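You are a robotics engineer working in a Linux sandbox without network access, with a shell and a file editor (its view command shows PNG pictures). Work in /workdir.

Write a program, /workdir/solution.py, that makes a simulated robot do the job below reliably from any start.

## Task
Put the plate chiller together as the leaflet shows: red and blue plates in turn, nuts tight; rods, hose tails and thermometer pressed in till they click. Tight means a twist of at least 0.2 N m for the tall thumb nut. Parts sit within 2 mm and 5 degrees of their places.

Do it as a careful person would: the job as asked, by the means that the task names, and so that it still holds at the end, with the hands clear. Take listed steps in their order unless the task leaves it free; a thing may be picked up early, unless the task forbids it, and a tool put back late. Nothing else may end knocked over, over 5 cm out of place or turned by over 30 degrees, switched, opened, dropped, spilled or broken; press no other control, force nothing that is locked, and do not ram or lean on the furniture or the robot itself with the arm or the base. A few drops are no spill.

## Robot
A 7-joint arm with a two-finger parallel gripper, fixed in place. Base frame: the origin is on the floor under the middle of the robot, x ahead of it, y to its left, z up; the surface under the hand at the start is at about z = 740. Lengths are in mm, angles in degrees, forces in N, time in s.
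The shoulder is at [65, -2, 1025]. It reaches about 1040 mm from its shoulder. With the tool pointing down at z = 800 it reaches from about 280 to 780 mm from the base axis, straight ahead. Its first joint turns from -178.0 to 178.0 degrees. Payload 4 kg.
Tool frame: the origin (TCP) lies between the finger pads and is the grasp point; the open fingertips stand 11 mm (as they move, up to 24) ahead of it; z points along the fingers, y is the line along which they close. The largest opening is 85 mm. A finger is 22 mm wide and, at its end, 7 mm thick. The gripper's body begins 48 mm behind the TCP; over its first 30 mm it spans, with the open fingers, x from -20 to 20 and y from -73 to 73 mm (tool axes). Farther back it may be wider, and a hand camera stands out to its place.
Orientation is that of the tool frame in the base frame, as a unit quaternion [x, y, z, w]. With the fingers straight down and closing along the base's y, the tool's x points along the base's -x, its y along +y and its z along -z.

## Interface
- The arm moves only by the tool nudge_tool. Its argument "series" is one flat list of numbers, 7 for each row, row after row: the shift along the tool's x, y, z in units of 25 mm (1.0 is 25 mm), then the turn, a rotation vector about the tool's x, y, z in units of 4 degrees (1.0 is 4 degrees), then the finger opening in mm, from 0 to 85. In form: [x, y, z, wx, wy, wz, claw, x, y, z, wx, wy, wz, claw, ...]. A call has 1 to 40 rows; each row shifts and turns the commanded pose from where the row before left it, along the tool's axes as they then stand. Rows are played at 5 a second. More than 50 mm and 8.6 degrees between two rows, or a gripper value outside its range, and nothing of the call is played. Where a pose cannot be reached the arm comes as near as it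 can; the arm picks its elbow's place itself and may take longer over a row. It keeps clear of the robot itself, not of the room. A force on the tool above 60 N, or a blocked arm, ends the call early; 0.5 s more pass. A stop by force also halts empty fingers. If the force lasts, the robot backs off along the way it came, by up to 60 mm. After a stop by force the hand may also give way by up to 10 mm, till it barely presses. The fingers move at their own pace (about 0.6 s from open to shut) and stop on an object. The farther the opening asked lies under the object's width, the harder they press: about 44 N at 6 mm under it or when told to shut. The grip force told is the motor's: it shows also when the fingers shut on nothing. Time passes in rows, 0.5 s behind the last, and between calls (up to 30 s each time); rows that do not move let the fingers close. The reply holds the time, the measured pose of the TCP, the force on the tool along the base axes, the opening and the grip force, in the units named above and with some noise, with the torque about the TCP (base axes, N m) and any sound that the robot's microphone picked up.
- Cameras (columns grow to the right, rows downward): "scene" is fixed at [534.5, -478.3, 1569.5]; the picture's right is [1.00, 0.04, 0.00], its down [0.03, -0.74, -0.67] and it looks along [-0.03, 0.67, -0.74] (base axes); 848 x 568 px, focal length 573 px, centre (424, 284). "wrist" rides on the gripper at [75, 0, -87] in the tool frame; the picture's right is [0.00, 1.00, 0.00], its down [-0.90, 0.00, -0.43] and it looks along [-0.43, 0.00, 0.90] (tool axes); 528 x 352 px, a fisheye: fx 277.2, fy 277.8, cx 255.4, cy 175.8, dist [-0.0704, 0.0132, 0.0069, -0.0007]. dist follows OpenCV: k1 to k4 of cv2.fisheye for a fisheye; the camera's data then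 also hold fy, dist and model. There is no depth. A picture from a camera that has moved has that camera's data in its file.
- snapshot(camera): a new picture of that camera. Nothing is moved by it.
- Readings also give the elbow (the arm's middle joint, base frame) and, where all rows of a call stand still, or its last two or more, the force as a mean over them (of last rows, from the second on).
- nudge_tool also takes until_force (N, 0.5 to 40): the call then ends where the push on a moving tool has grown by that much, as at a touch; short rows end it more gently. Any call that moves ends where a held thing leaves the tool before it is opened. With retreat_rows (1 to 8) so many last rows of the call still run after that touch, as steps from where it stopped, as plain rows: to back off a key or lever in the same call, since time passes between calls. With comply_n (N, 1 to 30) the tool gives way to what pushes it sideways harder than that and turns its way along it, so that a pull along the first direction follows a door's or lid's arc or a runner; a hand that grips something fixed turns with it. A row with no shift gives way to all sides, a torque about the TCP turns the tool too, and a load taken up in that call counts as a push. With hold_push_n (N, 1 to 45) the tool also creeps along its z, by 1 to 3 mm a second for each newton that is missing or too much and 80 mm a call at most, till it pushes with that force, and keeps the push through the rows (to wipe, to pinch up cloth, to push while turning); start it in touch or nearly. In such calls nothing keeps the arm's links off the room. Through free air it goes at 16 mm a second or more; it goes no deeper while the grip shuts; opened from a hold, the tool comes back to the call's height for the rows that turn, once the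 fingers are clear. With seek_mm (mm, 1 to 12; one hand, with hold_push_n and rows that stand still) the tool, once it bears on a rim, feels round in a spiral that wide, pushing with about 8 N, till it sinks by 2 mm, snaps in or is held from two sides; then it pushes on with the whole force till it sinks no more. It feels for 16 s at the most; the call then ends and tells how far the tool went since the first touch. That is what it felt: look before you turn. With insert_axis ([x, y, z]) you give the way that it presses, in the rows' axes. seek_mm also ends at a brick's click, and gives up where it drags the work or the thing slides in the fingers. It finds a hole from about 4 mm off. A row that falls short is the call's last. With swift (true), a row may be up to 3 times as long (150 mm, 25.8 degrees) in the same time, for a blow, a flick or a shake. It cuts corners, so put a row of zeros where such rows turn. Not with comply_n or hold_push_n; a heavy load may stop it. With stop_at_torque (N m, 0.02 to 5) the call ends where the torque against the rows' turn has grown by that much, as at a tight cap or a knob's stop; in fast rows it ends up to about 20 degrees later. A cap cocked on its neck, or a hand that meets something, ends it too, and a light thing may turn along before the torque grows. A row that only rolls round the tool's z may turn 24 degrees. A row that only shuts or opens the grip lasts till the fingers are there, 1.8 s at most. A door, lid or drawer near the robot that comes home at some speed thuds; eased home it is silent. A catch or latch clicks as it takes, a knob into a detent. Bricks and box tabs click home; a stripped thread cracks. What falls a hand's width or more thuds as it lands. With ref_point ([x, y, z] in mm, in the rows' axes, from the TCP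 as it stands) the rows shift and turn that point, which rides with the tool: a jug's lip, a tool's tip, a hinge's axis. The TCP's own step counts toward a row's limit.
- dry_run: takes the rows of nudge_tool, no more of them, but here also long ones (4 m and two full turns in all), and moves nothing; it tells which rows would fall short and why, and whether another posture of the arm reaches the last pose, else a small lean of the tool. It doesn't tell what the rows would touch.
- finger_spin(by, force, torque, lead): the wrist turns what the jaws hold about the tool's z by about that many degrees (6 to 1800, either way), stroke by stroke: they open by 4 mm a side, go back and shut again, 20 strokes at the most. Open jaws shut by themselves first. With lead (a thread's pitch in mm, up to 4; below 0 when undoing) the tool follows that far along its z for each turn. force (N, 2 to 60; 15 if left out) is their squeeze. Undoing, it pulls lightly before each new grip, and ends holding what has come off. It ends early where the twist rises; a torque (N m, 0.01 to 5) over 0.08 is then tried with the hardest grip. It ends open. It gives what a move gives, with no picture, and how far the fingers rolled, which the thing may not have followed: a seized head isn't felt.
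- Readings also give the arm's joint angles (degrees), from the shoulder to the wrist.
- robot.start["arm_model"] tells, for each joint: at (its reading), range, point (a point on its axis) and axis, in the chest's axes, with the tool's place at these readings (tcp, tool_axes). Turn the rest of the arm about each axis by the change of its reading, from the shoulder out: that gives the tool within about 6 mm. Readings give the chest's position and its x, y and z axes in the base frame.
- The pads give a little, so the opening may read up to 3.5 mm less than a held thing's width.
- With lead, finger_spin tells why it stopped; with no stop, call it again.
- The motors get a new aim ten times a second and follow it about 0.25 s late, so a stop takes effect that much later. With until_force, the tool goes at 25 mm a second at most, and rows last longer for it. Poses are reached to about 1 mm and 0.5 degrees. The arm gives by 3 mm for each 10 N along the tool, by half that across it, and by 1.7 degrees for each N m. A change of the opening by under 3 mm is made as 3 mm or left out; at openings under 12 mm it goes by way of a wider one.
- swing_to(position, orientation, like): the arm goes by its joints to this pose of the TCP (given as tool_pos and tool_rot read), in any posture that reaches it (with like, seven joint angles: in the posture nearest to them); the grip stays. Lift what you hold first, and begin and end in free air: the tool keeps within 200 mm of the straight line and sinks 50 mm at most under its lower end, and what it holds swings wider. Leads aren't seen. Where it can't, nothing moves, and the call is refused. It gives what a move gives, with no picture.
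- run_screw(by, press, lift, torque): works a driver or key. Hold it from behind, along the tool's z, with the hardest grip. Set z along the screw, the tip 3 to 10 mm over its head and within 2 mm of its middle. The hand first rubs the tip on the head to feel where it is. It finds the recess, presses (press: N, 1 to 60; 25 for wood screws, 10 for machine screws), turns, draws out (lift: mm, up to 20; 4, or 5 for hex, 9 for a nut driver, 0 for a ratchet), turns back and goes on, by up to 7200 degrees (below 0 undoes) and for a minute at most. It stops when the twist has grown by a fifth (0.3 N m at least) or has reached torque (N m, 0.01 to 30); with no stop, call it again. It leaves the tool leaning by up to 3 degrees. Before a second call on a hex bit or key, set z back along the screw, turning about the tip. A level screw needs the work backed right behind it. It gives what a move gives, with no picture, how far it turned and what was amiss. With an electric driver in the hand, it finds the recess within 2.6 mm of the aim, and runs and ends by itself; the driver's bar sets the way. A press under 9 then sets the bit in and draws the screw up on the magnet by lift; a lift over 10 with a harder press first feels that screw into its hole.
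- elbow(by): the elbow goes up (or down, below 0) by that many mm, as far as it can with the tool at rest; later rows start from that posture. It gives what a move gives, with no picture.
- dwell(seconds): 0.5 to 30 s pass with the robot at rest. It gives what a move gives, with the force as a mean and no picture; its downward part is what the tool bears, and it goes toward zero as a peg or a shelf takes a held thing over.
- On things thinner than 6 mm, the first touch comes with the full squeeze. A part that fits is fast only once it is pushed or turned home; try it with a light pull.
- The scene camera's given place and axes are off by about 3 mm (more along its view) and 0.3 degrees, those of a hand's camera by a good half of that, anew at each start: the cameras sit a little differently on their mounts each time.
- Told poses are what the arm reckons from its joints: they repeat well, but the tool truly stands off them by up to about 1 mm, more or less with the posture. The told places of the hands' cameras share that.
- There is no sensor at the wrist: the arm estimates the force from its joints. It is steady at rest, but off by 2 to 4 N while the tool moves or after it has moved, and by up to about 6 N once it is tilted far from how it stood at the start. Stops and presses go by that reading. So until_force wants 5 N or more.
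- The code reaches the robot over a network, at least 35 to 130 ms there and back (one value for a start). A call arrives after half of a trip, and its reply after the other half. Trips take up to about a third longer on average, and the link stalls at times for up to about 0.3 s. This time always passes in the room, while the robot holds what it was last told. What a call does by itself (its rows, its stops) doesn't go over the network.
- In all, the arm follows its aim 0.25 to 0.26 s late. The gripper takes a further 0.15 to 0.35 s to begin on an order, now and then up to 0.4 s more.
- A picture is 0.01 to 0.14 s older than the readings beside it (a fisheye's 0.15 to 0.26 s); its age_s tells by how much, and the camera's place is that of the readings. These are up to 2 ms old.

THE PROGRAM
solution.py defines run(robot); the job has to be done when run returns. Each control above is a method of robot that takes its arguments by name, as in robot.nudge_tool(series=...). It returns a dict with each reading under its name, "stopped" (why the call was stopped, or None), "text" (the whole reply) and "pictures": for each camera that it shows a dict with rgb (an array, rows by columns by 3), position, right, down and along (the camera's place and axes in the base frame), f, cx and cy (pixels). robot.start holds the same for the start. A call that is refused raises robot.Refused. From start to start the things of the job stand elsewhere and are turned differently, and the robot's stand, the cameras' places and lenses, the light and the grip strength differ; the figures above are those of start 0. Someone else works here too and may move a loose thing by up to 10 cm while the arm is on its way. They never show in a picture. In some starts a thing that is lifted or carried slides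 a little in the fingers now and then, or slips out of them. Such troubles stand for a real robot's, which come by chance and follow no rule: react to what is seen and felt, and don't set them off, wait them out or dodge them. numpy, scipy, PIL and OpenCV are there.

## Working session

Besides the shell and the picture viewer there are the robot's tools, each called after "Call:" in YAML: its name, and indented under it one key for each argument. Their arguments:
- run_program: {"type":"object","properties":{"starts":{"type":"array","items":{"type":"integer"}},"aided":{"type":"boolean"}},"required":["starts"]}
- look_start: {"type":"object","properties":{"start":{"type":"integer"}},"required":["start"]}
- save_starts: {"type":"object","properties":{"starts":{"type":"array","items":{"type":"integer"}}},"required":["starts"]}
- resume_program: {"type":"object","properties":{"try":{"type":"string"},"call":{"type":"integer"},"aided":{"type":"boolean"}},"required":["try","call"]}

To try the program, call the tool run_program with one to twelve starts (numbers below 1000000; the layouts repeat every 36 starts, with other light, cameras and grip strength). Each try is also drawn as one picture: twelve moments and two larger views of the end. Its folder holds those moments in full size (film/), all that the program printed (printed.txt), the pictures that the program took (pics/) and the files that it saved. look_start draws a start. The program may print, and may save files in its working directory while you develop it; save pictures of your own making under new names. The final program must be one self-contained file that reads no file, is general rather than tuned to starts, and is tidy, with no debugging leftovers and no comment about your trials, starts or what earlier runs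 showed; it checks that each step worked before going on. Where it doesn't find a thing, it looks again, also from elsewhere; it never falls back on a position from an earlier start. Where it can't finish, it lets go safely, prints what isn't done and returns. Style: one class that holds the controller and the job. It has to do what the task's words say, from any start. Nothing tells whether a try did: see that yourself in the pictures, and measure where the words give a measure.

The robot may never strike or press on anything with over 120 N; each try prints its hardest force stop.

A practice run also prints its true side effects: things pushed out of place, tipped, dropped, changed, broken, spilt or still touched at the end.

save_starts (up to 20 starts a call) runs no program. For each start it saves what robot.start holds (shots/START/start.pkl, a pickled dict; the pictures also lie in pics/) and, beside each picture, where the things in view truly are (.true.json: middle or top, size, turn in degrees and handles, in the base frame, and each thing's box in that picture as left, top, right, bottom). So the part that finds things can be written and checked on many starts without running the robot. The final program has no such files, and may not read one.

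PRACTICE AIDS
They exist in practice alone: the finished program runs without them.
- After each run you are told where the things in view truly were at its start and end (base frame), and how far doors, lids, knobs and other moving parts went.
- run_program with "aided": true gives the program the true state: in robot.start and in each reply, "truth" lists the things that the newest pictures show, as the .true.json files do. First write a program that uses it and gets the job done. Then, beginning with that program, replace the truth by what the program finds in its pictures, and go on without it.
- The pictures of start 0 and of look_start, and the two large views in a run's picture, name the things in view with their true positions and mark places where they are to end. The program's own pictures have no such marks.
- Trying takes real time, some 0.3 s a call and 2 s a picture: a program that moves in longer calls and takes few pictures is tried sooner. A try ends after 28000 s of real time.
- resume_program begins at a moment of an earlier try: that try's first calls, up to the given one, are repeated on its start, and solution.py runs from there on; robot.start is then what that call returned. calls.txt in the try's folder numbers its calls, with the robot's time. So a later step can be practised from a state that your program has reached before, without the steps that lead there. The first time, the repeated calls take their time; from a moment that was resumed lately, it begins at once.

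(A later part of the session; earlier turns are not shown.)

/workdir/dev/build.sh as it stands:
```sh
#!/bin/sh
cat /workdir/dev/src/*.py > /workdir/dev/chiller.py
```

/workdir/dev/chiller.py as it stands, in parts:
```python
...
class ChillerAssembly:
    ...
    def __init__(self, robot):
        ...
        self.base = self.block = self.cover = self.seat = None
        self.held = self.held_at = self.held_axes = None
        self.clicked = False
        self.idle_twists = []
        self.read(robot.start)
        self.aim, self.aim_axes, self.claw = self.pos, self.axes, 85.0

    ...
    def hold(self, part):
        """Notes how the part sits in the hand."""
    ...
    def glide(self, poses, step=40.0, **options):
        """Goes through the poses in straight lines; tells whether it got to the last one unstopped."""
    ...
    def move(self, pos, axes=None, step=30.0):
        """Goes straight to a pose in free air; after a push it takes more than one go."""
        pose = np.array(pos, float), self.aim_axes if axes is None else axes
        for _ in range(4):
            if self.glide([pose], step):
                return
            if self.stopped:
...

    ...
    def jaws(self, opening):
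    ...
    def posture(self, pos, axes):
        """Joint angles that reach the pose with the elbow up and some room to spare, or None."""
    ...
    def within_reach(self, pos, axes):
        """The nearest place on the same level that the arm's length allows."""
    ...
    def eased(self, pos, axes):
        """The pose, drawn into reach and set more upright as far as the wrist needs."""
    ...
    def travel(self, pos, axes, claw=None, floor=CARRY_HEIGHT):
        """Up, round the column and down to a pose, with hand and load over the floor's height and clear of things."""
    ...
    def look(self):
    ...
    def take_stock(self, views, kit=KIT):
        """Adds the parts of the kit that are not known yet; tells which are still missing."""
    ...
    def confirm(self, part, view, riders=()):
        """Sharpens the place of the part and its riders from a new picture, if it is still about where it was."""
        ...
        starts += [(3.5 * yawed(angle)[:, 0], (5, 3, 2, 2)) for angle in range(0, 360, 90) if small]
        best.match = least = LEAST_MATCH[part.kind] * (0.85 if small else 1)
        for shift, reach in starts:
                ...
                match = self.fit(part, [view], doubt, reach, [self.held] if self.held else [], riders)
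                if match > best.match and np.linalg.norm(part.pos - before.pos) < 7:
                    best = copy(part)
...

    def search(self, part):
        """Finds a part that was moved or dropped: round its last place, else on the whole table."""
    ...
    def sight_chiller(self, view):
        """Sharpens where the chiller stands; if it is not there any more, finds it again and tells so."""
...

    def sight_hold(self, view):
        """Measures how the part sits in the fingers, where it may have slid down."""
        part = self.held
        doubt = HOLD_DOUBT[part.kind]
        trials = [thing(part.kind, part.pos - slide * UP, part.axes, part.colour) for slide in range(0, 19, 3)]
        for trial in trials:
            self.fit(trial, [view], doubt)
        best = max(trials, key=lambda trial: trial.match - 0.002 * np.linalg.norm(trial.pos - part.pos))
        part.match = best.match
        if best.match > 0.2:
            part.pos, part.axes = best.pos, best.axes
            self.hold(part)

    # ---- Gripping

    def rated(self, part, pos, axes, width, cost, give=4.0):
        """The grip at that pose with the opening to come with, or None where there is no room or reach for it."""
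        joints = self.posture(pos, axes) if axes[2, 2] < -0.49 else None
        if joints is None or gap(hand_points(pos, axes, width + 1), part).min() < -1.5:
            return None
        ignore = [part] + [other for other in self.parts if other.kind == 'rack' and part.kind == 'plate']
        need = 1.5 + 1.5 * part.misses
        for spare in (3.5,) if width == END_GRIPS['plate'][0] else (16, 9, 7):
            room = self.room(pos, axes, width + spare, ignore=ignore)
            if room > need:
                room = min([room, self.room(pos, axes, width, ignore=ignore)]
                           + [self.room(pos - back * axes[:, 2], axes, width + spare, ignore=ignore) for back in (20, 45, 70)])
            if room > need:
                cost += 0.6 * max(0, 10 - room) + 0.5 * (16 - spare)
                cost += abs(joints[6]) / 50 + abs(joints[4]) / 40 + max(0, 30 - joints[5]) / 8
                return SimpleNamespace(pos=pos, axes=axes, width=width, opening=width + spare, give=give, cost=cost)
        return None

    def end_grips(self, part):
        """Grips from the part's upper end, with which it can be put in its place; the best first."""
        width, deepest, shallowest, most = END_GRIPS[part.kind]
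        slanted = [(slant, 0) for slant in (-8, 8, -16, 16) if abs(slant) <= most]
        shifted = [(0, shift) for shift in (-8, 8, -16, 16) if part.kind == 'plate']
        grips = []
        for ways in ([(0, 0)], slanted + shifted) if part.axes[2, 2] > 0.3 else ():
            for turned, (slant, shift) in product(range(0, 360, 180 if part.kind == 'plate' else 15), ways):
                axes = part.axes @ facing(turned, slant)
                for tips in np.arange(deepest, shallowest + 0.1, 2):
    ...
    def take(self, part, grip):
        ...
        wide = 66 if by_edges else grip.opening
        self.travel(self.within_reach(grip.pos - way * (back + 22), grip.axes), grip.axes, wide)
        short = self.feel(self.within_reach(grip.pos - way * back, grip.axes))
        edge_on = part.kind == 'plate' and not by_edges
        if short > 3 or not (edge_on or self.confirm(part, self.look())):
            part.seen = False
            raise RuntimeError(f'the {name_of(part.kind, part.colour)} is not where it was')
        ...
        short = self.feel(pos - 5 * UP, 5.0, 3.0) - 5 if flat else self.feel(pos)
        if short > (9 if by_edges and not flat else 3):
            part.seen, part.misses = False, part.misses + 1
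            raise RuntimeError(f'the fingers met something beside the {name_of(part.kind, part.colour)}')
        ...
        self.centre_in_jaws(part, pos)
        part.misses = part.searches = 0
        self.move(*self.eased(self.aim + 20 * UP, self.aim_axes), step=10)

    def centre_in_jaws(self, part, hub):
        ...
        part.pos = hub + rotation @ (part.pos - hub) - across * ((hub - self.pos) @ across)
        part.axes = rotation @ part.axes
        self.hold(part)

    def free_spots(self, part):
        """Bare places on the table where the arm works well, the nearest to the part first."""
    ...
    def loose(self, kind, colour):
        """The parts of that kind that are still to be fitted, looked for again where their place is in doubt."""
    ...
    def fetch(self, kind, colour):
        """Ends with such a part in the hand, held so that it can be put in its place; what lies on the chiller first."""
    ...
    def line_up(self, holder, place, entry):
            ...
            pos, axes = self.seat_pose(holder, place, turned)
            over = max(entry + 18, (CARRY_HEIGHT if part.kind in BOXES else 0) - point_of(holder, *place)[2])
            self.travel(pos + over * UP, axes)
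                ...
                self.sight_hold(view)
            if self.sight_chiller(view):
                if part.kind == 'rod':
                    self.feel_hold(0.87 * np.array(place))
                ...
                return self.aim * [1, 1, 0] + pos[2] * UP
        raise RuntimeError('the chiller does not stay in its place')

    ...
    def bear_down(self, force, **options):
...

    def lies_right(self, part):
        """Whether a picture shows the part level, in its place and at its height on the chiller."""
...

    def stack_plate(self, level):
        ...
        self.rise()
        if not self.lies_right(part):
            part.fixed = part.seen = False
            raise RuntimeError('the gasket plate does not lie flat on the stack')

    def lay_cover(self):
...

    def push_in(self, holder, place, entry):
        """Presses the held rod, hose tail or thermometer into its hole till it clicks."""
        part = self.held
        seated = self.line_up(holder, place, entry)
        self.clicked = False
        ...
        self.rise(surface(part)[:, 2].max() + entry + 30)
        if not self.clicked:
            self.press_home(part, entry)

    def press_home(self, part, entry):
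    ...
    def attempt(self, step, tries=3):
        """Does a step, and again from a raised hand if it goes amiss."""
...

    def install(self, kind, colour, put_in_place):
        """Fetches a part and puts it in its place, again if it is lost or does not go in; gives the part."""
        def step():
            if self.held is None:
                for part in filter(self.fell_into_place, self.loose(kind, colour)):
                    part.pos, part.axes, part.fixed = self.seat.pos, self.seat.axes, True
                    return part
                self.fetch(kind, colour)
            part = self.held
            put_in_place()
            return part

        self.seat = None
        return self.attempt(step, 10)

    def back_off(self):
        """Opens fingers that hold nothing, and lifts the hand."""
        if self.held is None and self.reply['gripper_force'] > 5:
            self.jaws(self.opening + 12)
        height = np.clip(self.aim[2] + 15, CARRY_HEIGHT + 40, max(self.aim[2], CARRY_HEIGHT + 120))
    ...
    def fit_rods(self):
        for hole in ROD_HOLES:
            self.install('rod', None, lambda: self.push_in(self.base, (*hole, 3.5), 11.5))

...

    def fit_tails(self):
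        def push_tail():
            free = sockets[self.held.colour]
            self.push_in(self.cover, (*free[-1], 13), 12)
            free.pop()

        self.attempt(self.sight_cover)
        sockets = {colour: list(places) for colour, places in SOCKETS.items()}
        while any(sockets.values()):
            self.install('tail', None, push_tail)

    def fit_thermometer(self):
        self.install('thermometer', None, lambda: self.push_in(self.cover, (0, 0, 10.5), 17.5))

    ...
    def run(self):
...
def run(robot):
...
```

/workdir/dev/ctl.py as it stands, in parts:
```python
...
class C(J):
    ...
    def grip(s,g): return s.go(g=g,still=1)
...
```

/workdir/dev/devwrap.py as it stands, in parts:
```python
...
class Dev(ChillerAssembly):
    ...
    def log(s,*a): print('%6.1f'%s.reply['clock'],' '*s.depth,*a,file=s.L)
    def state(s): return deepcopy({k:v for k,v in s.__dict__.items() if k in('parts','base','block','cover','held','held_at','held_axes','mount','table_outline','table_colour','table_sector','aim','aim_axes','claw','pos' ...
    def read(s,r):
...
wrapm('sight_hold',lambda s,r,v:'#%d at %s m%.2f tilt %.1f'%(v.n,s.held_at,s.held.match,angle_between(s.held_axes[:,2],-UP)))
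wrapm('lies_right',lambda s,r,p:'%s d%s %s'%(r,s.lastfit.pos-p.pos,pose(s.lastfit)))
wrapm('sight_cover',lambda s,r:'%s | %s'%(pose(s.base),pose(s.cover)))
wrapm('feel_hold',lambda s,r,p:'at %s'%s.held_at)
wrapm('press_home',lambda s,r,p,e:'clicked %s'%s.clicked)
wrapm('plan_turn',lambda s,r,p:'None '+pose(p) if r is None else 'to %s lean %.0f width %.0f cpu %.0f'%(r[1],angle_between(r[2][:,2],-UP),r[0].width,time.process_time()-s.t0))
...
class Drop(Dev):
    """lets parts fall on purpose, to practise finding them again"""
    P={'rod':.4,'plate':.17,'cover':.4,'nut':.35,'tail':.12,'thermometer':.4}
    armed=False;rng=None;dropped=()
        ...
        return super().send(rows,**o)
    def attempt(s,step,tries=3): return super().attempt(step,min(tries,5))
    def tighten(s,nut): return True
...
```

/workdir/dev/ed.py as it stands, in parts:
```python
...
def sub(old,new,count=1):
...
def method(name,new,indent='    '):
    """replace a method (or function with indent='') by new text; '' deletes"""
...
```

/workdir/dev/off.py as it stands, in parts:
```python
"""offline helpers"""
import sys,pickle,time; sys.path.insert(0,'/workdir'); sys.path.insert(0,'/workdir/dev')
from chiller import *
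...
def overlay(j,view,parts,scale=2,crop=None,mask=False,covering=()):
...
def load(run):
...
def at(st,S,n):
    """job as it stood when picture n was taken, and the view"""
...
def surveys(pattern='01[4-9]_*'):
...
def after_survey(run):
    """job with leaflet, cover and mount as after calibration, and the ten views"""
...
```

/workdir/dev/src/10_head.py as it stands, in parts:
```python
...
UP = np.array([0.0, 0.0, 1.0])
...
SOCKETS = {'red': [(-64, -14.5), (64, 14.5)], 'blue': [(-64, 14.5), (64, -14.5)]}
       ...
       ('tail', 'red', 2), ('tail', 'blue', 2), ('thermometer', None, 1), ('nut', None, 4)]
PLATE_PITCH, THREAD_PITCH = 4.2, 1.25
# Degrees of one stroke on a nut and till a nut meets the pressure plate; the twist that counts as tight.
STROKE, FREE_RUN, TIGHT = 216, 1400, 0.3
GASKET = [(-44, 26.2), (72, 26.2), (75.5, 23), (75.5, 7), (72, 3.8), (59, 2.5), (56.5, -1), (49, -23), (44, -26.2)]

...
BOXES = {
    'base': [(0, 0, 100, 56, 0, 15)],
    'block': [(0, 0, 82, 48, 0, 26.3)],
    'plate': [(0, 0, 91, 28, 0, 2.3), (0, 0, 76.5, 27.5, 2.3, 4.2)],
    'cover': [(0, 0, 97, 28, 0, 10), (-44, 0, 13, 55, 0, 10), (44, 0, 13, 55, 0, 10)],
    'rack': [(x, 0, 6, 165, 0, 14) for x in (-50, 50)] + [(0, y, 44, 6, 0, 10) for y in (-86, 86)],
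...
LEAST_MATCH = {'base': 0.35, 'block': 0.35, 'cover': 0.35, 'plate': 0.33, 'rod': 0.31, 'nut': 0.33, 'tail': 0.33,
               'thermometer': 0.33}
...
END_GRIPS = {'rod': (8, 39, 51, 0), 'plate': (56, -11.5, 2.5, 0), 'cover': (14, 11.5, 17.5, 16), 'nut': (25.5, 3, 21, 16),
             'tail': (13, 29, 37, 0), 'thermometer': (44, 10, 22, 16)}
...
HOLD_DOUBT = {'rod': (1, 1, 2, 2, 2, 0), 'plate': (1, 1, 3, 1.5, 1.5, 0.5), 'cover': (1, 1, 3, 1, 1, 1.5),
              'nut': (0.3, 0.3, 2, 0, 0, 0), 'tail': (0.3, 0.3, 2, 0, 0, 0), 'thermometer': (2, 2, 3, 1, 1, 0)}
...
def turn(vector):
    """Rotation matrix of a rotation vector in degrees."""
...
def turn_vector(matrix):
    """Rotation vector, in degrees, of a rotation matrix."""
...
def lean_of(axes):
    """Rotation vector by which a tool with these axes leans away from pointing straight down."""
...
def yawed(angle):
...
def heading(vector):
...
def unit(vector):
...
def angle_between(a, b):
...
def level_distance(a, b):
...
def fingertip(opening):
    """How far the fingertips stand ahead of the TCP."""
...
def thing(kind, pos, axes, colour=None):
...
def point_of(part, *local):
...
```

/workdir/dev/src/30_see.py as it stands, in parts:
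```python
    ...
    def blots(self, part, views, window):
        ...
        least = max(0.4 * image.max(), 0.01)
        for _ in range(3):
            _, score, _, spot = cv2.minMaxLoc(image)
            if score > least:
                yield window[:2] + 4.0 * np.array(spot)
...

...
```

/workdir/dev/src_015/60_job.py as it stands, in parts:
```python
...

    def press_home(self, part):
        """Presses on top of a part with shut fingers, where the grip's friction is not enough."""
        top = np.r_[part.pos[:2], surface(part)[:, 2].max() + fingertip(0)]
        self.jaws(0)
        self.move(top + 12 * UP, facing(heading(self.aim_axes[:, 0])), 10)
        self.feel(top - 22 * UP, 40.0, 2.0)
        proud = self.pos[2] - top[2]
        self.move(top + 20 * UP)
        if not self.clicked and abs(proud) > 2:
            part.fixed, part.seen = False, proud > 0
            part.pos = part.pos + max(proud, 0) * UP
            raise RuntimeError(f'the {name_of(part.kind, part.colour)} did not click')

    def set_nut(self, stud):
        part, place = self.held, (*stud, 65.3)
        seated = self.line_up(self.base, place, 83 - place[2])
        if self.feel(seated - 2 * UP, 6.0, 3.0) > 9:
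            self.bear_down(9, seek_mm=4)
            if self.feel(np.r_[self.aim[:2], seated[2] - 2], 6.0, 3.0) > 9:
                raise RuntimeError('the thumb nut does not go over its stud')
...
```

View /workdir/v/a.png

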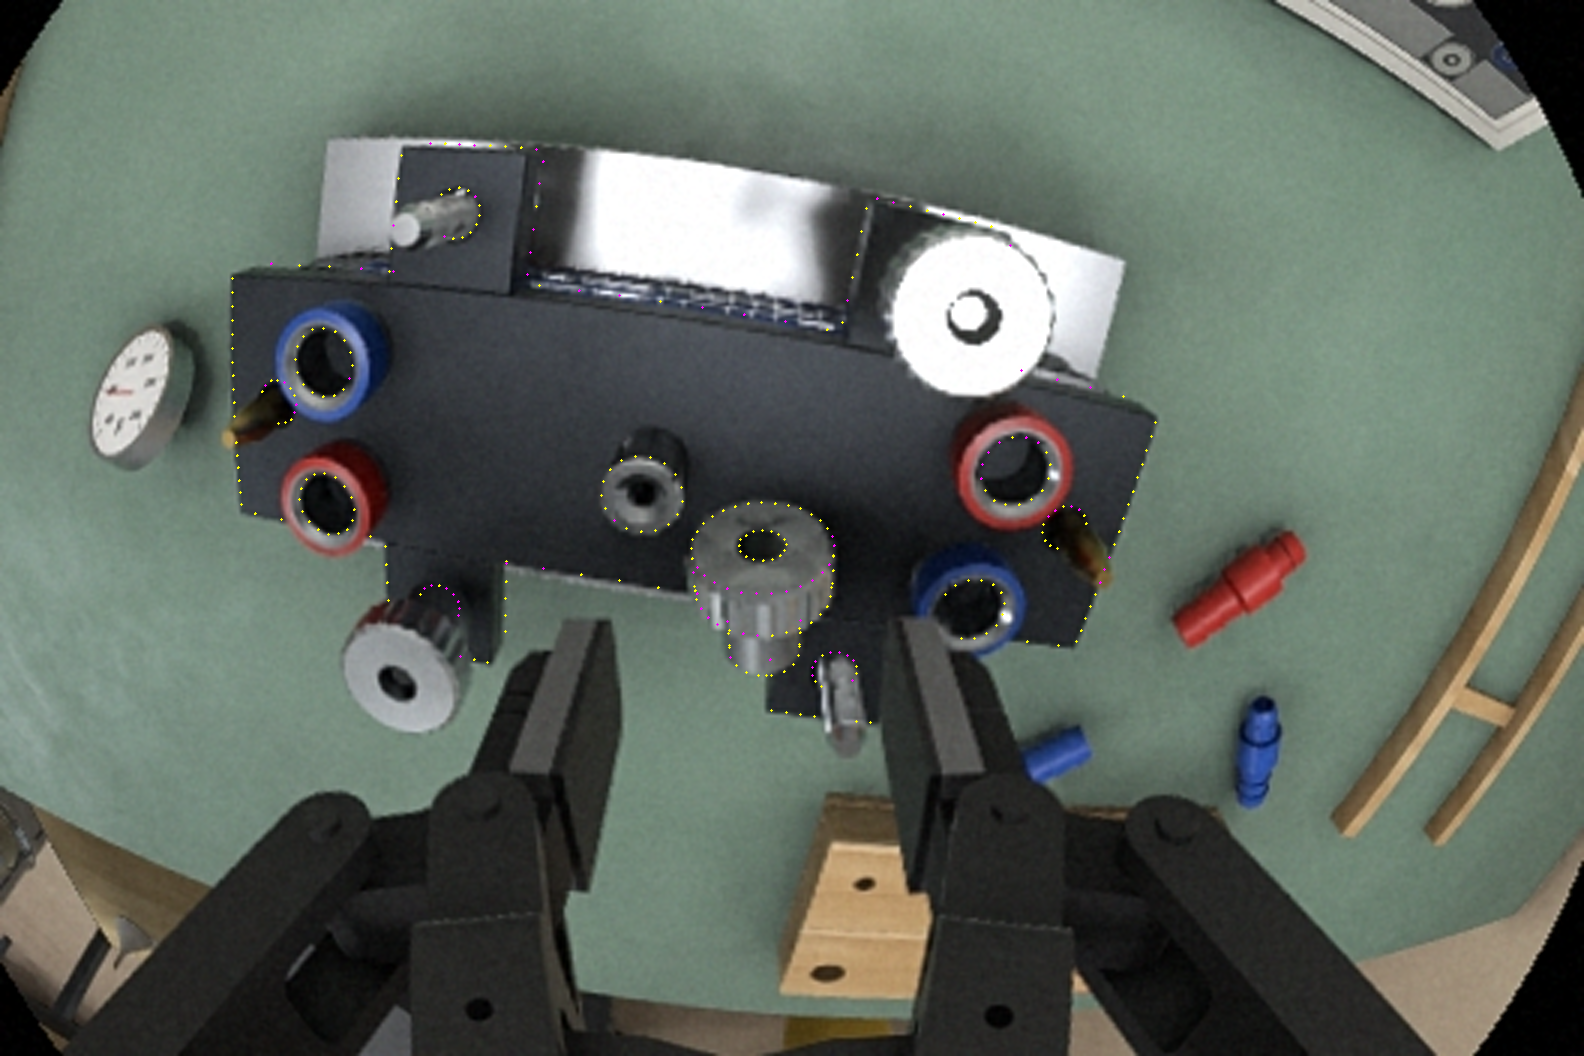

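```bash
cd /workdir; cat > /tmp/e.py <<'E'
import sys; sys.path.insert(0,'/workdir/dev')
from ed import *
method('rated','''
    def rated(self, part, pos, axes, width, cost, give=4.0):
        """The grip at that pose with the opening to come with, or None where there is no room or reach for it."""
        joints = self.posture(pos, axes) if axes[2, 2] < -0.49 else None
        if (joints is None or self.posture(self.within_reach(pos - 55 * axes[:, 2], axes), axes) is None
                or gap(hand_points(pos, axes, width + 1), part).min() < -1.5):
            return None
        ignore = [part] + [other for other in self.parts if other.kind == 'rack' and part.kind == 'plate']
        need, ways = 1.5 + part.misses, []
        for spare in (3.5,) if width == END_GRIPS['plate'][0] else (16, 10, 7):
            room = self.room(pos, axes, width + spare, ignore=ignore)
            if room > need:
                room = min([room, self.room(pos, axes, width, ignore=ignore)]
                           + [self.room(pos - back * axes[:, 2], axes, width + spare, ignore=ignore) for back in (20, 45, 70)])
            if room > need:
                ways.append((min(room, spare / 2) + spare / 10, room, spare))
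            if room > 5:
                break
        if not ways:
            return None
        _, room, spare = max(ways)
        cost += 0.6 * max(0, 10 - room) + 0.5 * (16 - spare)
        cost += abs(joints[6]) / 50 + abs(joints[4]) / 40 + max(0, 30 - joints[5]) / 8
        cost += sum(8 for failed in self.failed_grips
                    if np.linalg.norm(failed.pos - pos) < 10 and np.linalg.norm(turn_vector(failed.axes.T @ axes)) < 13)
        return SimpleNamespace(pos=pos, axes=axes, width=width, opening=width + spare, give=give, cost=cost)
''')
sub("        self.idle_twists = []\n","        self.failed_grips, self.idle_twists = [], []\n")
method('feel','''
    def feel(self, pos, force=7.0, step=5.0, axes=None):
        """Goes straight towards a place, but no farther than a touch; tells how far it stayed from it."""
        way = unit(pos - self.aim)
        self.glide([(pos, self.aim_axes if axes is None else axes)], step, until_force=force)
        return (pos - self.pos) @ way
''')
sub('''        self.travel(self.within_reach(grip.pos - way * (back + 22), grip.axes), grip.axes, wide)
        short = self.feel(self.within_reach(grip.pos - way * back, grip.axes))
        edge_on = part.kind == 'plate' and not by_edges
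        if short > 3 or not (edge_on or self.confirm(part, self.look())):
''','''        self.failed_grips.append(grip)
        self.travel(*self.eased(grip.pos - way * (back + 22), grip.axes), wide)
        short = self.feel(self.within_reach(grip.pos - way * back, grip.axes), axes=grip.axes)
        edge_on = part.kind == 'plate' and not by_edges
        if short > 3 or not (edge_on or self.confirm(part, self.look()) or part.stays):
''')
sub('''        if short > (9 if by_edges and not flat else 3):
''','''        past_middle = fingertip(grip.width) - (centre(part) - pos) @ way
        if short > (3 if flat else 9 if by_edges else np.clip(past_middle - 3, 3, 6)):
''')
sub('''        part.misses = part.searches = 0
''','''        part.misses, part.searches, part.stays = 0, 0, False
        self.failed_grips.clear()
''')
method('sight_hold','''
    def sight_hold(self, view):
        """Measures how the part sits in the fingers, where it may have slid down and swung round their tips."""
        part, tips = self.held, self.pos + (fingertip(self.opening) - 4) * self.axes[:, 2]
        trials = []
        for slide, swung in product(range(0, 22, 3), (0,) if part.kind in BOXES else (0, -14, 14, -28, 28)):
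            rotation = turn(swung * self.axes[:, 1])
            trial = thing(part.kind, tips + rotation @ (part.pos - slide * UP - tips), rotation @ part.axes, part.colour)
            self.fit(trial, [view], (1, 1, 2, 4, 4, 0) if swung else HOLD_DOUBT[part.kind])
            trial.score = trial.match - 0.002 * np.linalg.norm(trial.pos - part.pos) - 0.15 * bool(swung)
            trials.append(trial)
        best = max(trials, key=lambda trial: trial.score)
        part.match = best.match
        if best.score > 0.2:
            part.pos, part.axes = best.pos, best.axes
            self.hold(part)
''')
sub("        for _ in range(3):\n            ways = []\n","        for _ in range(4):\n            ways = []\n")
sub("over = max(entry + 18, ","over = max(entry + 24, ")
sub("            if self.sight_chiller(view):\n                if part.kind == 'rod':","            if self.sight_chiller(view) and angle_between(part.axes[:, 2], UP) < 6:\n                if part.kind == 'rod':")
sub("raise RuntimeError('the chiller does not stay in its place')","raise RuntimeError(f'the {name_of(part.kind, part.colour)} does not line up with its place')")
# install / secure
method('lies_right','''
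    def check_seat(self, part):
        """Makes sure that a picture shows the part level, in its place and at its height on the chiller."""
        view = self.look()
        self.sight_chiller(view)
        trial = thing(part.kind, part.pos, part.axes, part.colour)
        self.fit(trial, [view], (1.5, 1.5, 4, 2, 2, 1) if part.kind in BOXES else (1, 1, 2, 0, 0, 0))
        slack = 1 if part.kind in BOXES else 1.6
        if (trial.match < LEAST_MATCH[part.kind] / slack or abs(trial.pos[2] - part.pos[2]) > 3 * slack
                or level_distance(trial.pos, part.pos) > 2.5 * slack or angle_between(trial.axes[:, 2], UP) > 3):
            part.fixed = part.seen = False
            raise RuntimeError(f'the {name_of(part.kind, part.colour)} does not lie right on the chiller')
''')
sub('''        if not self.lies_right(part):
            part.fixed = part.seen = False
            raise RuntimeError('the gasket plate does not lie flat on the stack')
''','')
sub('''        if not self.lies_right(part):
            part.fixed = part.seen = False
            raise RuntimeError('the pressure plate does not lie flat on the stack')
''','')
sub('''        if not self.lies_right(part):
            part.fixed = part.seen = False
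            raise RuntimeError('the thumb nut does not sit on its stud')
''','')
sub('''        if not self.clicked:
            self.press_home(part, entry)
''','')
method('press_home','''
    def press_home(self, part):
        """Presses on top of a part that has not clicked yet with shut fingers; the grip's friction is often too low."""
        if self.clicked:
            return
        top, entry = np.r_[part.pos[:2], surface(part)[:, 2].max() + fingertip(0)], ENTRY[part.kind]
        self.jaws(0)
        self.move(top + (entry + 3) * UP, turn(-lean_of(self.aim_axes)) @ self.aim_axes, 10)
        self.feel(top + 3 * UP, 7.0, 3.0)
        self.feel(top - 20 * UP, 40.0, 1.0)
        if not self.clicked and self.pos[2] > top[2] - 4:
            self.bear_down(45)
        proud = self.pos[2] - top[2]
        self.move(top + (entry + 10) * UP)
        if not self.clicked and abs(proud) > 1.5:
            part.fixed = part.seen = False
            part.pos = part.pos + max(proud, 0) * UP
            raise RuntimeError(f'the {name_of(part.kind, part.colour)} did not click')
''')
sub('''    def push_in(self, holder, place, entry):
        """Presses the held rod, hose tail or thermometer into its hole till it clicks."""
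        part = self.held
''','''    def push_in(self, holder, place):
        """Pushes the held rod, hose tail or thermometer into its hole, and listens for the click."""
        part, entry = self.held, ENTRY[self.held.kind]
''')
sub("PLATE_PITCH, THREAD_PITCH = 4.2, 1.25\n","PLATE_PITCH, THREAD_PITCH = 4.2, 1.25\n# How deep the parts that click go into their holes.\nENTRY = {'rod': 11.5, 'tail': 12, 'thermometer': 17.5}\n")
sub("self.push_in(self.base, (*hole, 3.5), 11.5)","self.push_in(self.base, (*hole, 3.5))")
sub("self.push_in(self.cover, (0, 0, 10.5), 17.5)","self.push_in(self.cover, (0, 0, 10.5))")
method('install','''
    def install(self, kind, colour, put_in_place):
        """Fetches a part, puts it in its place and makes sure of it, again if it is lost or does not go in; gives it."""
        def step():
            nonlocal part
            if self.held is None and not (part and part.fixed):
                for part in filter(self.fell_into_place, self.loose(kind, colour)):
                    part.pos, part.axes, part.fixed = self.seat.pos, self.seat.axes, True
                    return part
                self.fetch(kind, colour)
            if self.held is not None:
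                part = self.held
                put_in_place()
            (self.press_home if kind in ENTRY else self.check_seat)(part)
            return part

        self.seat = part = None
        return self.attempt(step, 12)
''')
method('fit_tails','''
    def fit_tails(self):
        def push_tail():
            seated = [part.pos for part in self.parts if part.kind == 'tail' and part.fixed]
            free = [socket for socket in SOCKETS[self.held.colour]
                    if all(level_distance(point_of(self.cover, *socket, 0), pos) > 10 for pos in seated)]
            self.push_in(self.cover, (*free[-1], 13))

        self.attempt(self.sight_cover)
        for _ in range(4):
            self.install('tail', None, push_tail)
''')
E
python3 /tmp/e.py; sh dev/build.sh; cd dev; cat > /tmp/v.py <<'E'
import sys; sys.path.insert(0,'/workdir/dev')
from off import *
import re
from multiprocessing import Pool
def f(run):
    st,S=load(run);out=[]
    for l in open(f'/workdir/runs/{run}/log.txt'):
        m=re.search(r'sight_hold: #(\d+) at \[(.*?)\] m([\d.]+)',l)
        if not m: continue
        j,v=at(st,S,int(m.group(1)))
        if j.held.kind in BOXES: continue
        old=np.array(m.group(2).split(),float);a=j.held.axes;j.sight_hold(v)
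        d=j.held_at-old
        out.append('%s%s:%.2f>%.2f'%(j.held.kind[:2],m.group(1),float(m.group(3)),j.held.match)+(' D%s t%.0f'%(d,angle_between(a[:,2],j.held.axes[:,2])) if np.abs(d).max()>1.2 else ''))
    return run[4:]+' '+' '.join(out)
with Pool(2) as P:
    for r in P.imap(f,surveys('018_*')): print(r)
E
OMP_NUM_THREADS=1 timeout 550 python3 /tmp/v.py
```

```text
start47 nu42:0.38>0.38 nu46:0.51>0.51 nu50:0.47>0.47 nu54:0.42>0.42 ta84:0.42>0.40 ta87:0.43>0.37 D[-0.1 -0.   1.6] t0 ta90:0.48>0.37 ta93:0.47>0.55
start51 nu43:0.48>0.48 nu47:0.57>0.57 nu51:0.50>0.50 nu55:0.48>0.48 ta86:0.39>0.36 D[ 0.  -0.   2.2] t0 ta95:0.37>0.30 ta98:0.41>0.33 D[-0.1  0.   2.2] t0 ta102:0.46>0.32 D[-0.  -0.   2.3] t0
start56 nu46:0.43>0.43 nu50:0.49>0.49 nu54:0.58>0.58 nu58:0.50>0.50
start59 nu43:0.47>0.47 nu47:0.56>0.56 nu51:0.42>0.42 nu55:0.51>0.51 ta79:0.48>0.37 ta82:0.52>0.42 D[ 0.1  0.  -1.3] t0 ta86:0.51>0.48 ta93:0.45>0.40 D[ 0.1 -0.  -1.4] t0 th102:0.48>0.53
start65 nu42:0.42>0.42 nu46:0.54>0.54 nu50:0.49>0.49 nu54:0.43>0.43 ta83:0.43>0.38 ta90:0.47>0.37 ta94:0.39>0.38 ta97:0.39>0.34 D[-0.1  0.1  1.9] t0 th99:0.58>0.60
start66 nu50:0.37>0.37 nu54:0.50>0.50 nu58:0.52>0.52 nu62:0.42>0.42 ta86:0.38>0.43 ta90:0.37>0.43 ta93:0.45>0.37 D[-0.  -0.   1.5] t0 ta97:0.43>0.37 th112:0.54>0.57
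start67 nu50:0.45>0.45 nu54:0.63>0.63 nu58:0.66>0.66 nu62:0.56>0.56 ta87:0.50>0.61 ta90:0.46>0.42 ta93:0.39>0.52 ta96:0.44>0.44 th98:0.67>0.73
start71 nu48:0.38>0.38 nu52:0.54>0.54 nu56:0.50>0.50 nu60:0.42>0.42 ta87:0.40>0.36 ta90:0.40>0.36 ta94:0.47>0.37 ta98:0.48>0.40
start78 nu54:0.41>0.41 nu58:0.48>0.48 nu62:0.46>0.46 nu66:0.41>0.41 ta100:0.37>0.38 ta104:0.39>0.58 D[-19.7  -0.3   4.8] t29 ta108:0.51>0.42 ta112:0.47>0.41 th114:0.58>0.61
start85 nu48:0.37>0.37 nu52:0.40>0.40 nu56:0.52>0.52 nu66:0.49>0.49 ta89:0.48>0.35 D[-0.1 -0.   2.5] t0 ta92:0.47>0.36 D[ 0.  -0.   2.5] t0 ta95:0.39>0.37 ta98:0.38>0.33
start90 nu57:0.48>0.48 nu67:0.49>0.49 nu71:0.32>0.62 D[7.  0.6 0.7] t16
start93 nu59:0.53>0.53 nu63:0.60>0.60 nu67:0.55>0.55 nu71:0.48>0.48 ta97:0.43>0.35 ta106:0.42>0.45 ta110:0.45>0.37 ta113:0.45>0.36 th115:0.66>0.73
```

```bash
cd /workdir/dev; cat > /tmp/v.py <<'E'
import sys; sys.path.insert(0,'/workdir/dev')
from off import *
ims=[]
for run,n in [('018_start78',104),('018_start85',89),('018_start67',87),('018_start51',95)]:
    st,S=load(run);j,v=at(st,S,n);p=j.held;P=centre(p)
    ims.append(overlay(j,v,[],4,crop=(P,(390,500))))
    j.sight_hold(v);ims.append(overlay(j,v,[p],4,crop=(P,(390,500))))
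mont(ims,'/workdir/v/a.png',4)
E
python3 /tmp/v.py
```

```text
(no output)
```

View /workdir/v/a.png

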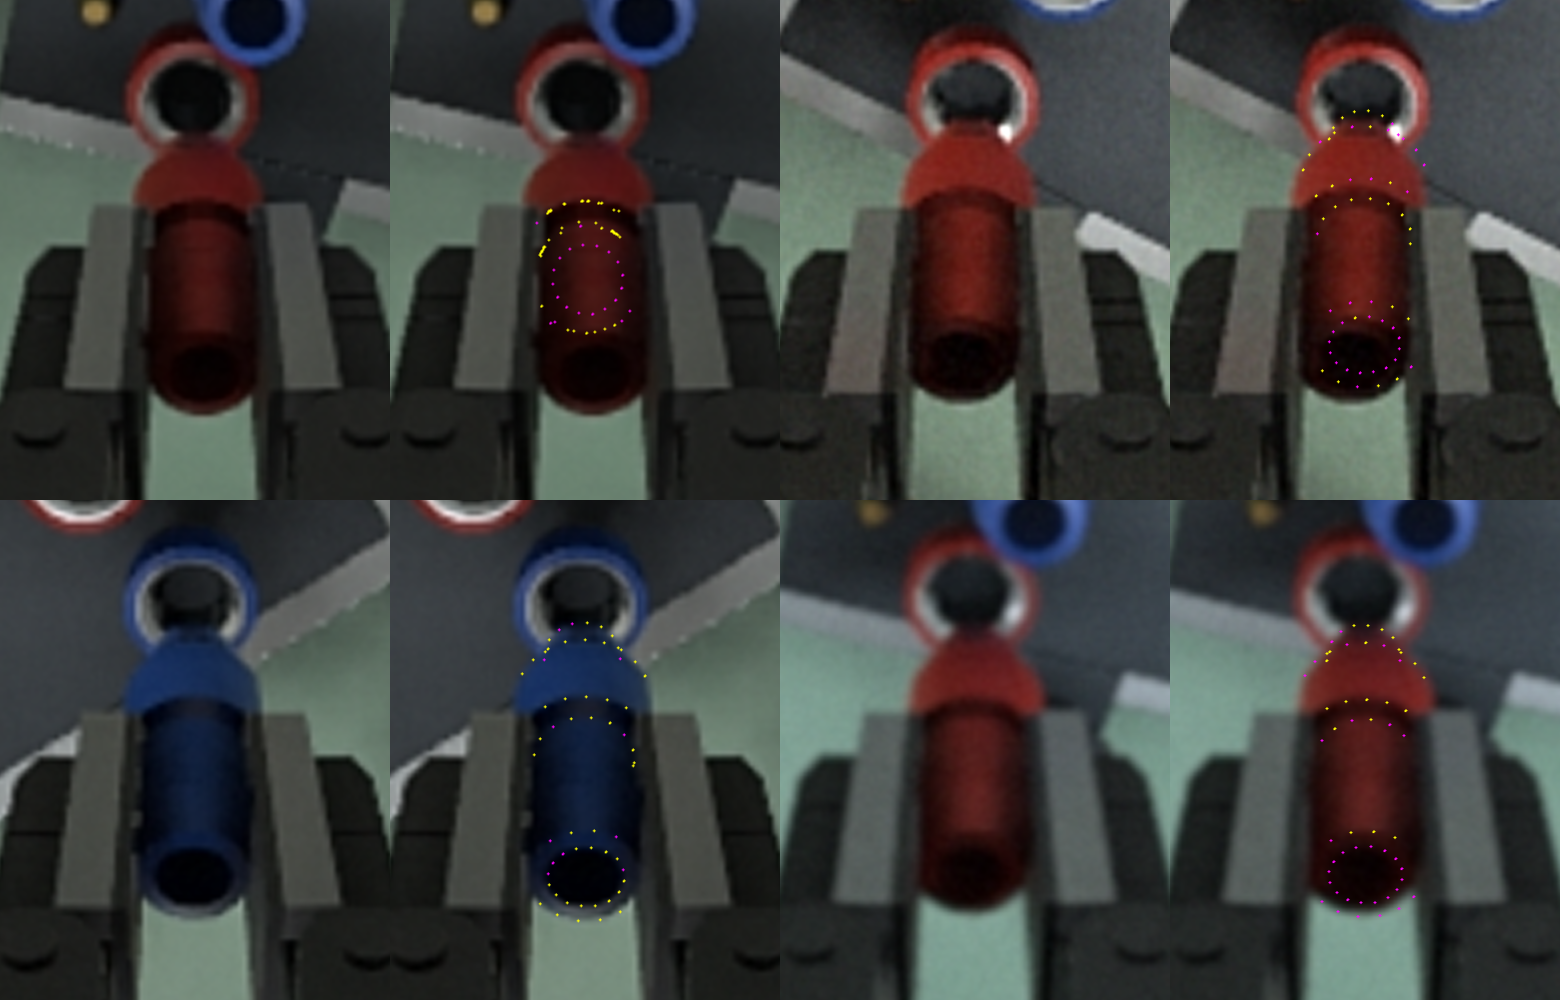

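```bash
cd /workdir; cat > /tmp/e.py <<'E'
import sys; sys.path.insert(0,'/workdir/dev')
from ed import *
method('sight_hold','''
    def sight_hold(self, view):
        """Measures how the part sits in the fingers, where it may have slid down and then swung round their tips."""
        def fitted(slide, swung):
            rotation = turn(swung * self.axes[:, 1])
            trial = thing(part.kind, tips + rotation @ (taken - slide * UP - tips), rotation @ axes, part.colour)
            self.fit(trial, [view], (1, 1, 2, 4, 4, 0) if swung else HOLD_DOUBT[part.kind])
            trial.score = trial.match - 0.002 * slide - 0.15 * bool(swung)
            return trial

        part, tips = self.held, self.pos + (fingertip(self.opening) - 4) * self.axes[:, 2]
        taken, axes = self.pos + self.axes @ self.first_hold[0], self.axes @ self.first_hold[1]
        best = max((fitted(slide, 0) for slide in range(0, 22, 3)), key=lambda trial: trial.score)
        if part.kind not in BOXES and (best.score < 0.25 or np.linalg.norm(best.pos - taken) > 9):
            best = max([best] + [fitted(*way) for way in product(range(9, 22, 3), (-28, -14, 14, 28))],
                       key=lambda trial: trial.score)
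        part.match = best.match
        if best.score > 0.2:
            part.pos, part.axes = best.pos, best.axes
            self.hold(part)
''')
sub('''        part.axes = rotation @ part.axes
        self.hold(part)
''','''        part.axes = rotation @ part.axes
        self.hold(part)
        self.first_hold = self.held_at, self.held_axes
''')
sub("self.held = self.held_at = self.held_axes = None","self.held = self.held_at = self.held_axes = self.first_hold = None")
E
python3 /tmp/e.py; sh dev/build.sh; cd dev
sed -i "s/'held_axes','mount'/'held_axes','first_hold','seat','mount'/; s/wrapm('lies_right',lambda s,r,p:'%s d%s %s'%(r,/wrapm('check_seat',lambda s,r,p:'%s d%s %s'%(r,/; s/wrapm('press_home',lambda s,r,p,e:/wrapm('press_home',lambda s,r,p:/; s/wrapm('find_anywhere',.*/wrapm('find_anywhere',lambda s,r,p,v,*w:'%s views %s cpu %.0f'%(' | '.join(pose(x)+' s%.2f'%x.score for x in r[:2]),[x.n for x in v],time.process_time()-s.t0))/" devwrap.py; cat mk.sh; cat > /tmp/v.py <<'E'
import sys; sys.path.insert(0,'/workdir/dev')
from off import *
import re
from multiprocessing import Pool
def f(run):
    st,S=load(run);out=[]
    for l in open(f'/workdir/runs/{run}/log.txt'):
        m=re.search(r'confirm: #(\d+) (\w+) (.*?) \[(.*?)\].* m([\d.]+)',l)
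        if not m or m.group(3)=='base': continue
        j,v=at(st,S,int(m.group(1)));P=np.array(m.group(4).split(),float)
        p=min((p for p in j.parts if name_of(p.kind,p.colour)==m.group(3)),key=lambda p:np.linalg.norm(p.pos-P))
        ok=j.confirm(p,v);d=np.linalg.norm(p.pos-P)
        if str(ok)!=m.group(2) or not ok or d>1.5 or p.match<.4: out.append('%s#%s:%s%.2f>%s%.2f d%.1f'%(p.kind[:3],m.group(1),m.group(2)[0],float(m.group(5)),str(ok)[0],p.match,d))
    return run[4:]+' '+' | '.join(out)
with Pool(2) as P:
    for r in P.imap(f,surveys('018_*')): print(r)
E
OMP_NUM_THREADS=1 timeout 550 python3 /tmp/v.py
```

```text
#!/bin/sh
# mk.sh Dev|Drop : solution.py = program + logging in one file
cd /workdir/dev; sh build.sh
( cat chiller.py; grep -v '^from chiller' devwrap.py; printf 'def run(robot):\n    j=%s(robot);guard(j,j.run)\n' $1 ) > /workdir/solution.py
start47 tai#76:F0.05>F0.28 d0.0 | the#94:F0.11>F0.28 d0.0
start51 nut#42:T0.40>T0.40 d0.1 | tai#80:F0.34>T0.49 d6.3 | tai#83:T0.39>T0.50 d1.6 | tai#84:T0.40>T0.53 d2.3 | tai#87:F0.00>F0.28 d0.1 | tai#93:T0.40>T0.40 d3.1 | the#103:F0.23>T0.37 d0.2 | the#106:F0.15>T0.34 d0.9 | the#112:F0.20>T0.38 d0.6 | the#118:F0.16>T0.35 d0.8 | the#124:F0.16>T0.37 d0.5 | the#130:F0.20>T0.30 d0.9 | the#136:F0.18>T0.34 d0.5 | the#142:F0.17>T0.32 d0.6 | the#148:F0.20>T0.38 d0.2 | the#154:F0.17>T0.30 d0.6
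start56 
start59 tai#84:T0.36>T0.59 d3.4 | the#94:F0.32>T0.50 d0.3 | the#97:T0.35>T0.54 d2.1 | the#98:F0.28>T0.55 d0.8
start65 tai#81:T0.41>T0.58 d3.4 | tai#84:T0.44>T0.50 d1.9 | tai#85:F0.33>T0.58 d6.0 | tai#88:T0.33>T0.59 d4.0 | tai#92:T0.33>T0.54 d5.5
start66 pla#37:F0.13>F0.33 d0.0 | tai#88:T0.38>T0.40 d1.8 | tai#91:T0.39>T0.63 d6.4 | tai#95:T0.45>T0.51 d2.6
start67 pla#37:F0.25>F0.33 d0.0 | tai#85:T0.41>T0.68 d2.8 | tai#88:T0.46>T0.63 d2.7
start71 cov#38:F0.05>F0.35 d0.0 | tai#85:T0.34>T0.48 d4.6 | tai#96:T0.33>T0.59 d2.8
start78 pla#22:F0.72>T0.72 d6.0 | pla#38:F0.12>F0.33 d0.1 | cov#47:F0.06>F0.35 d0.0 | tai#88:F0.30>T0.29 d0.5 | tai#92:F0.00>F0.28 d0.0 | tai#101:T0.49>T0.52 d1.6 | tai#102:T0.39>T0.55 d2.6
start85 pla#38:F0.29>F0.33 d0.0 | nut#59:F0.03>F0.28 d0.0 | tai#96:T0.44>T0.55 d1.7
start90 pla#41:F0.73>T0.73 d6.6 | cov#47:F0.08>F0.35 d0.0 | nut#78:F0.28>T0.29 d3.8 | nut#84:F0.27>T0.32 d2.7 | nut#148:F0.21>F0.28 d0.0 | nut#154:F0.16>F0.28 d0.0
start93 pla#49:F0.12>F0.33 d0.0 | tai#95:T0.42>T0.51 d3.7 | tai#98:F0.01>F0.28 d0.0
```

```bash
cd /workdir; cat > /tmp/e.py <<'E'
import sys; sys.path.insert(0,'/workdir/dev')
from ed import *
sub("LEAST_MATCH[part.kind] * (0.85 if small else 1)","LEAST_MATCH[part.kind] * (0.85 if part.kind == 'thermometer' else 1)")
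sub("np.linalg.norm(part.pos - before.pos) < 7:","np.linalg.norm(part.pos - before.pos) < (9 if small else 7):")
E
python3 /tmp/e.py; sh dev/build.sh; cd dev; cat > t_survey.py <<'E'
from off import *
from multiprocessing import Pool
def f(run):
    try: j,V,full=after_survey(run)
    except Exception as e: return run+' skip %r'%e
    j.parts.insert(1,thing('foot',j.parts[0].pos,yawed(heading(j.parts[0].axes[:,0]))))
    j.cover=j.parts[2];miss=j.take_stock(V);out=''
    for p in j.parts:
        if p.kind in('foot','leaflet','rack'): continue
        q=[x for x in full.parts if x.kind==p.kind and x.colour==p.colour]
        q=min(q,key=lambda x:np.linalg.norm(centre(x)-centre(p))) if q else None
        d=np.linalg.norm(centre(q)-centre(p)) if q else 999;a=angle_between(p.axes[:,2],q.axes[:,2]) if q else 0
        if d>2.5 or a>8 or p.match<.42 or p.kind=='thermometer': out+=' %s d%.1f a%.0f m%.2f(%.2f) t%.0f;'%(p.kind[:5],d,a,p.match,q.match if q else 0,angle_between(p.axes[:,2],UP))
    return run+(' MISSING %s'%miss if miss else '')+out
with Pool(2) as P:
    for r in P.imap(f,surveys(sys.argv[1])): print(r,flush=True)
E
OMP_NUM_THREADS=1 timeout 570 python3 t_survey.py '01[5678]_*'
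```

```text
015_start12 therm d1.1 a4 m0.52(0.39) t43;
015_start14 therm d0.9 a1 m0.49(0.63) t43;
015_start16 therm d0.8 a1 m0.67(0.68) t43;
015_start17 therm d1.9 a4 m0.59(0.52) t43;
015_start18 therm d3.7 a3 m0.56(0.42) t43;
015_start19 rod d2.9 a0 m0.42(0.41) t0; tail d0.4 a0 m0.41(0.44) t90; therm d999.0 a0 m0.65(0.00) t43;
015_start22 therm d0.3 a0 m0.50(0.49) t0;
015_start24 therm d2.3 a4 m0.57(0.58) t43;
015_start3 block d44.1 a0 m0.57(0.33) t0; rod d176.8 a0 m0.50(0.26) t0; rod d44.2 a0 m0.48(0.26) t0; therm d999.0 a0 m0.51(0.00) t0;
015_start6 therm d5.5 a10 m0.59(0.49) t43;
015_start7 therm d1.0 a2 m0.55(0.55) t43;
015_start8 therm d1.3 a0 m0.47(0.52) t0;
016_start10 tail d173.2 a127 m0.50(0.50) t90; therm d0.6 a1 m0.57(0.72) t43;
016_start18 therm d0.4 a1 m0.55(0.58) t43;
016_start25 therm d0.2 a0 m0.55(0.69) t43;
016_start26 therm d0.4 a0 m0.59(0.69) t43;
016_start27 therm d0.5 a1 m0.54(0.60) t43;
016_start28 tail d0.6 a1 m0.41(0.43) t90; tail d1.7 a0 m0.42(0.43) t90; therm d0.4 a1 m0.55(0.67) t43;
016_start3 tail d0.9 a0 m0.42(0.47) t90; therm d0.7 a1 m0.51(0.61) t0;
016_start30 therm d0.3 a0 m0.51(0.63) t43;
016_start32 therm d1.4 a8 m0.51(0.48) t43;
016_start33 therm d0.5 a0 m0.51(0.52) t1;
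016_start34 therm d0.7 a1 m0.64(0.77) t43;
016_start6 therm d0.3 a1 m0.59(0.71) t43;
017_start36 therm d0.5 a2 m0.57(0.65) t43;
017_start37 therm d0.5 a1 m0.57(0.70) t43;
017_start39 therm d0.3 a0 m0.48(0.62) t1;
017_start40 therm d0.2 a0 m0.45(0.67) t43;
017_start41 therm d0.5 a2 m0.43(0.46) t43;
017_start42 therm d0.3 a0 m0.57(0.67) t43;
017_start43 therm d0.8 a2 m0.54(0.64) t43;
017_start45 therm d1.0 a3 m0.47(0.58) t43;
017_start46 tail d0.3 a1 m0.41(0.40) t90; therm d0.3 a2 m0.59(0.72) t43;
017_start49 therm d0.4 a0 m0.46(0.47) t0;
017_start54 therm d0.3 a0 m0.55(0.61) t43;
017_start57 therm d0.4 a0 m0.52(0.60) t0;
018_start47 tail d1.4 a10 m0.44(0.44) t90; therm d0.3 a0 m0.45(0.50) t1;
018_start51 therm d0.3 a2 m0.58(0.63) t43;
018_start56 therm d0.3 a0 m0.49(0.50) t0;
018_start59 therm d0.3 a1 m0.57(0.58) t43;
018_start65 therm d0.7 a2 m0.61(0.67) t43;
018_start66 therm d0.2 a1 m0.52(0.62) t43;
018_start67 therm d0.4 a1 m0.61(0.79) t43;
018_start71 therm d0.7 a0 m0.54(0.55) t0;
018_start78 therm d0.2 a0 m0.59(0.69) t43;
018_start85 therm d0.8 a0 m0.48(0.46) t0;
018_start90 therm d0.3 a0 m0.56(0.59) t43;
018_start93 therm d0.2 a0 m0.48(0.50) t1;
```

```bash
cd /workdir/dev; cat > /tmp/v.py <<'E'
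import sys; sys.path.insert(0,'/workdir/dev')
from off import *
j,V,full=after_survey('016_start10');j.take_stock(V);ims=[]
for J in (j,full):
  for p in J.parts:
    if p.kind=='tail':
        print(p.colour,centre(p),round(p.match,2),round(p.score,2))
        v=j.views_of(centre(p),V)[0];ims.append(overlay(j,v,[p],3,crop=(centre(p),(260,260))))
mont(ims,'/workdir/v/a.png',4)
E
python3 /tmp/v.py
```

```text
red [360.7 232.3 748.9] 0.52 0.83
red [217.7 331.5 748.9] 0.5 0.81
blue [391.1 172.7 748.9] 0.53 0.9
blue [252.  298.5 748.9] 0.5 0.84
red [359.9 232.6 749. ] 0.5 0.81
blue [391.1 173.2 749. ] 0.56 0.89
blue [251.7 299.1 749. ] 0.48 0.83
```

View /workdir/v/a.png

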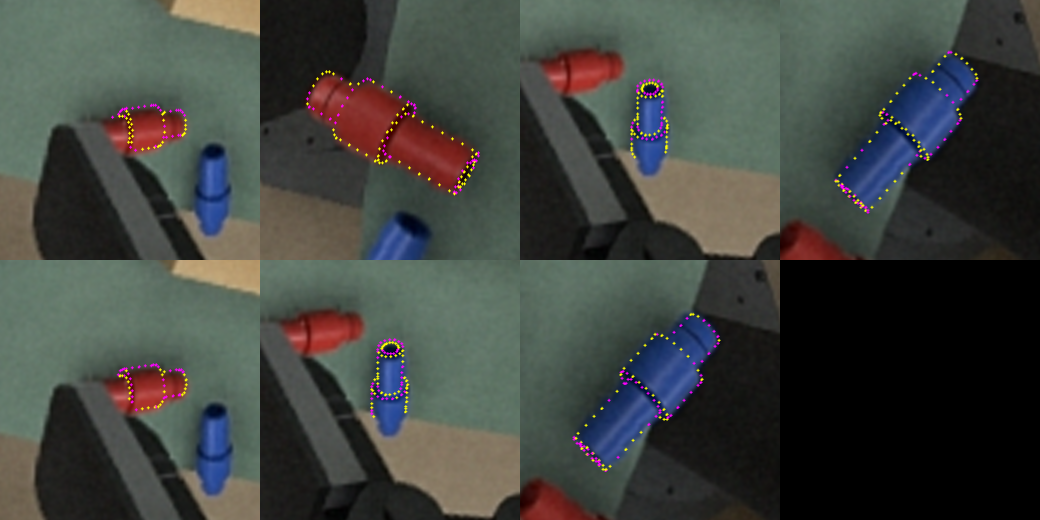

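```bash
cd /workdir; sed -i "s/    P={'rod':.4,'plate':.17,'cover':.4,'nut':.35,'tail':.12,'thermometer':.4}/    P={'rod':.2,'plate':.04,'cover':.2,'nut':.35,'tail':.12,'thermometer':.35}/; s/min(tries,5))/min(tries,7))/" dev/devwrap.py; grep -n "P={" dev/devwrap.py; sh dev/mk.sh Drop; cp -r dev/src dev/src_019; python3 -c "import ast;ast.parse(open('solution.py').read())"
```

```text
76:    P={'rod':.2,'plate':.04,'cover':.2,'nut':.35,'tail':.12,'thermometer':.35}
```

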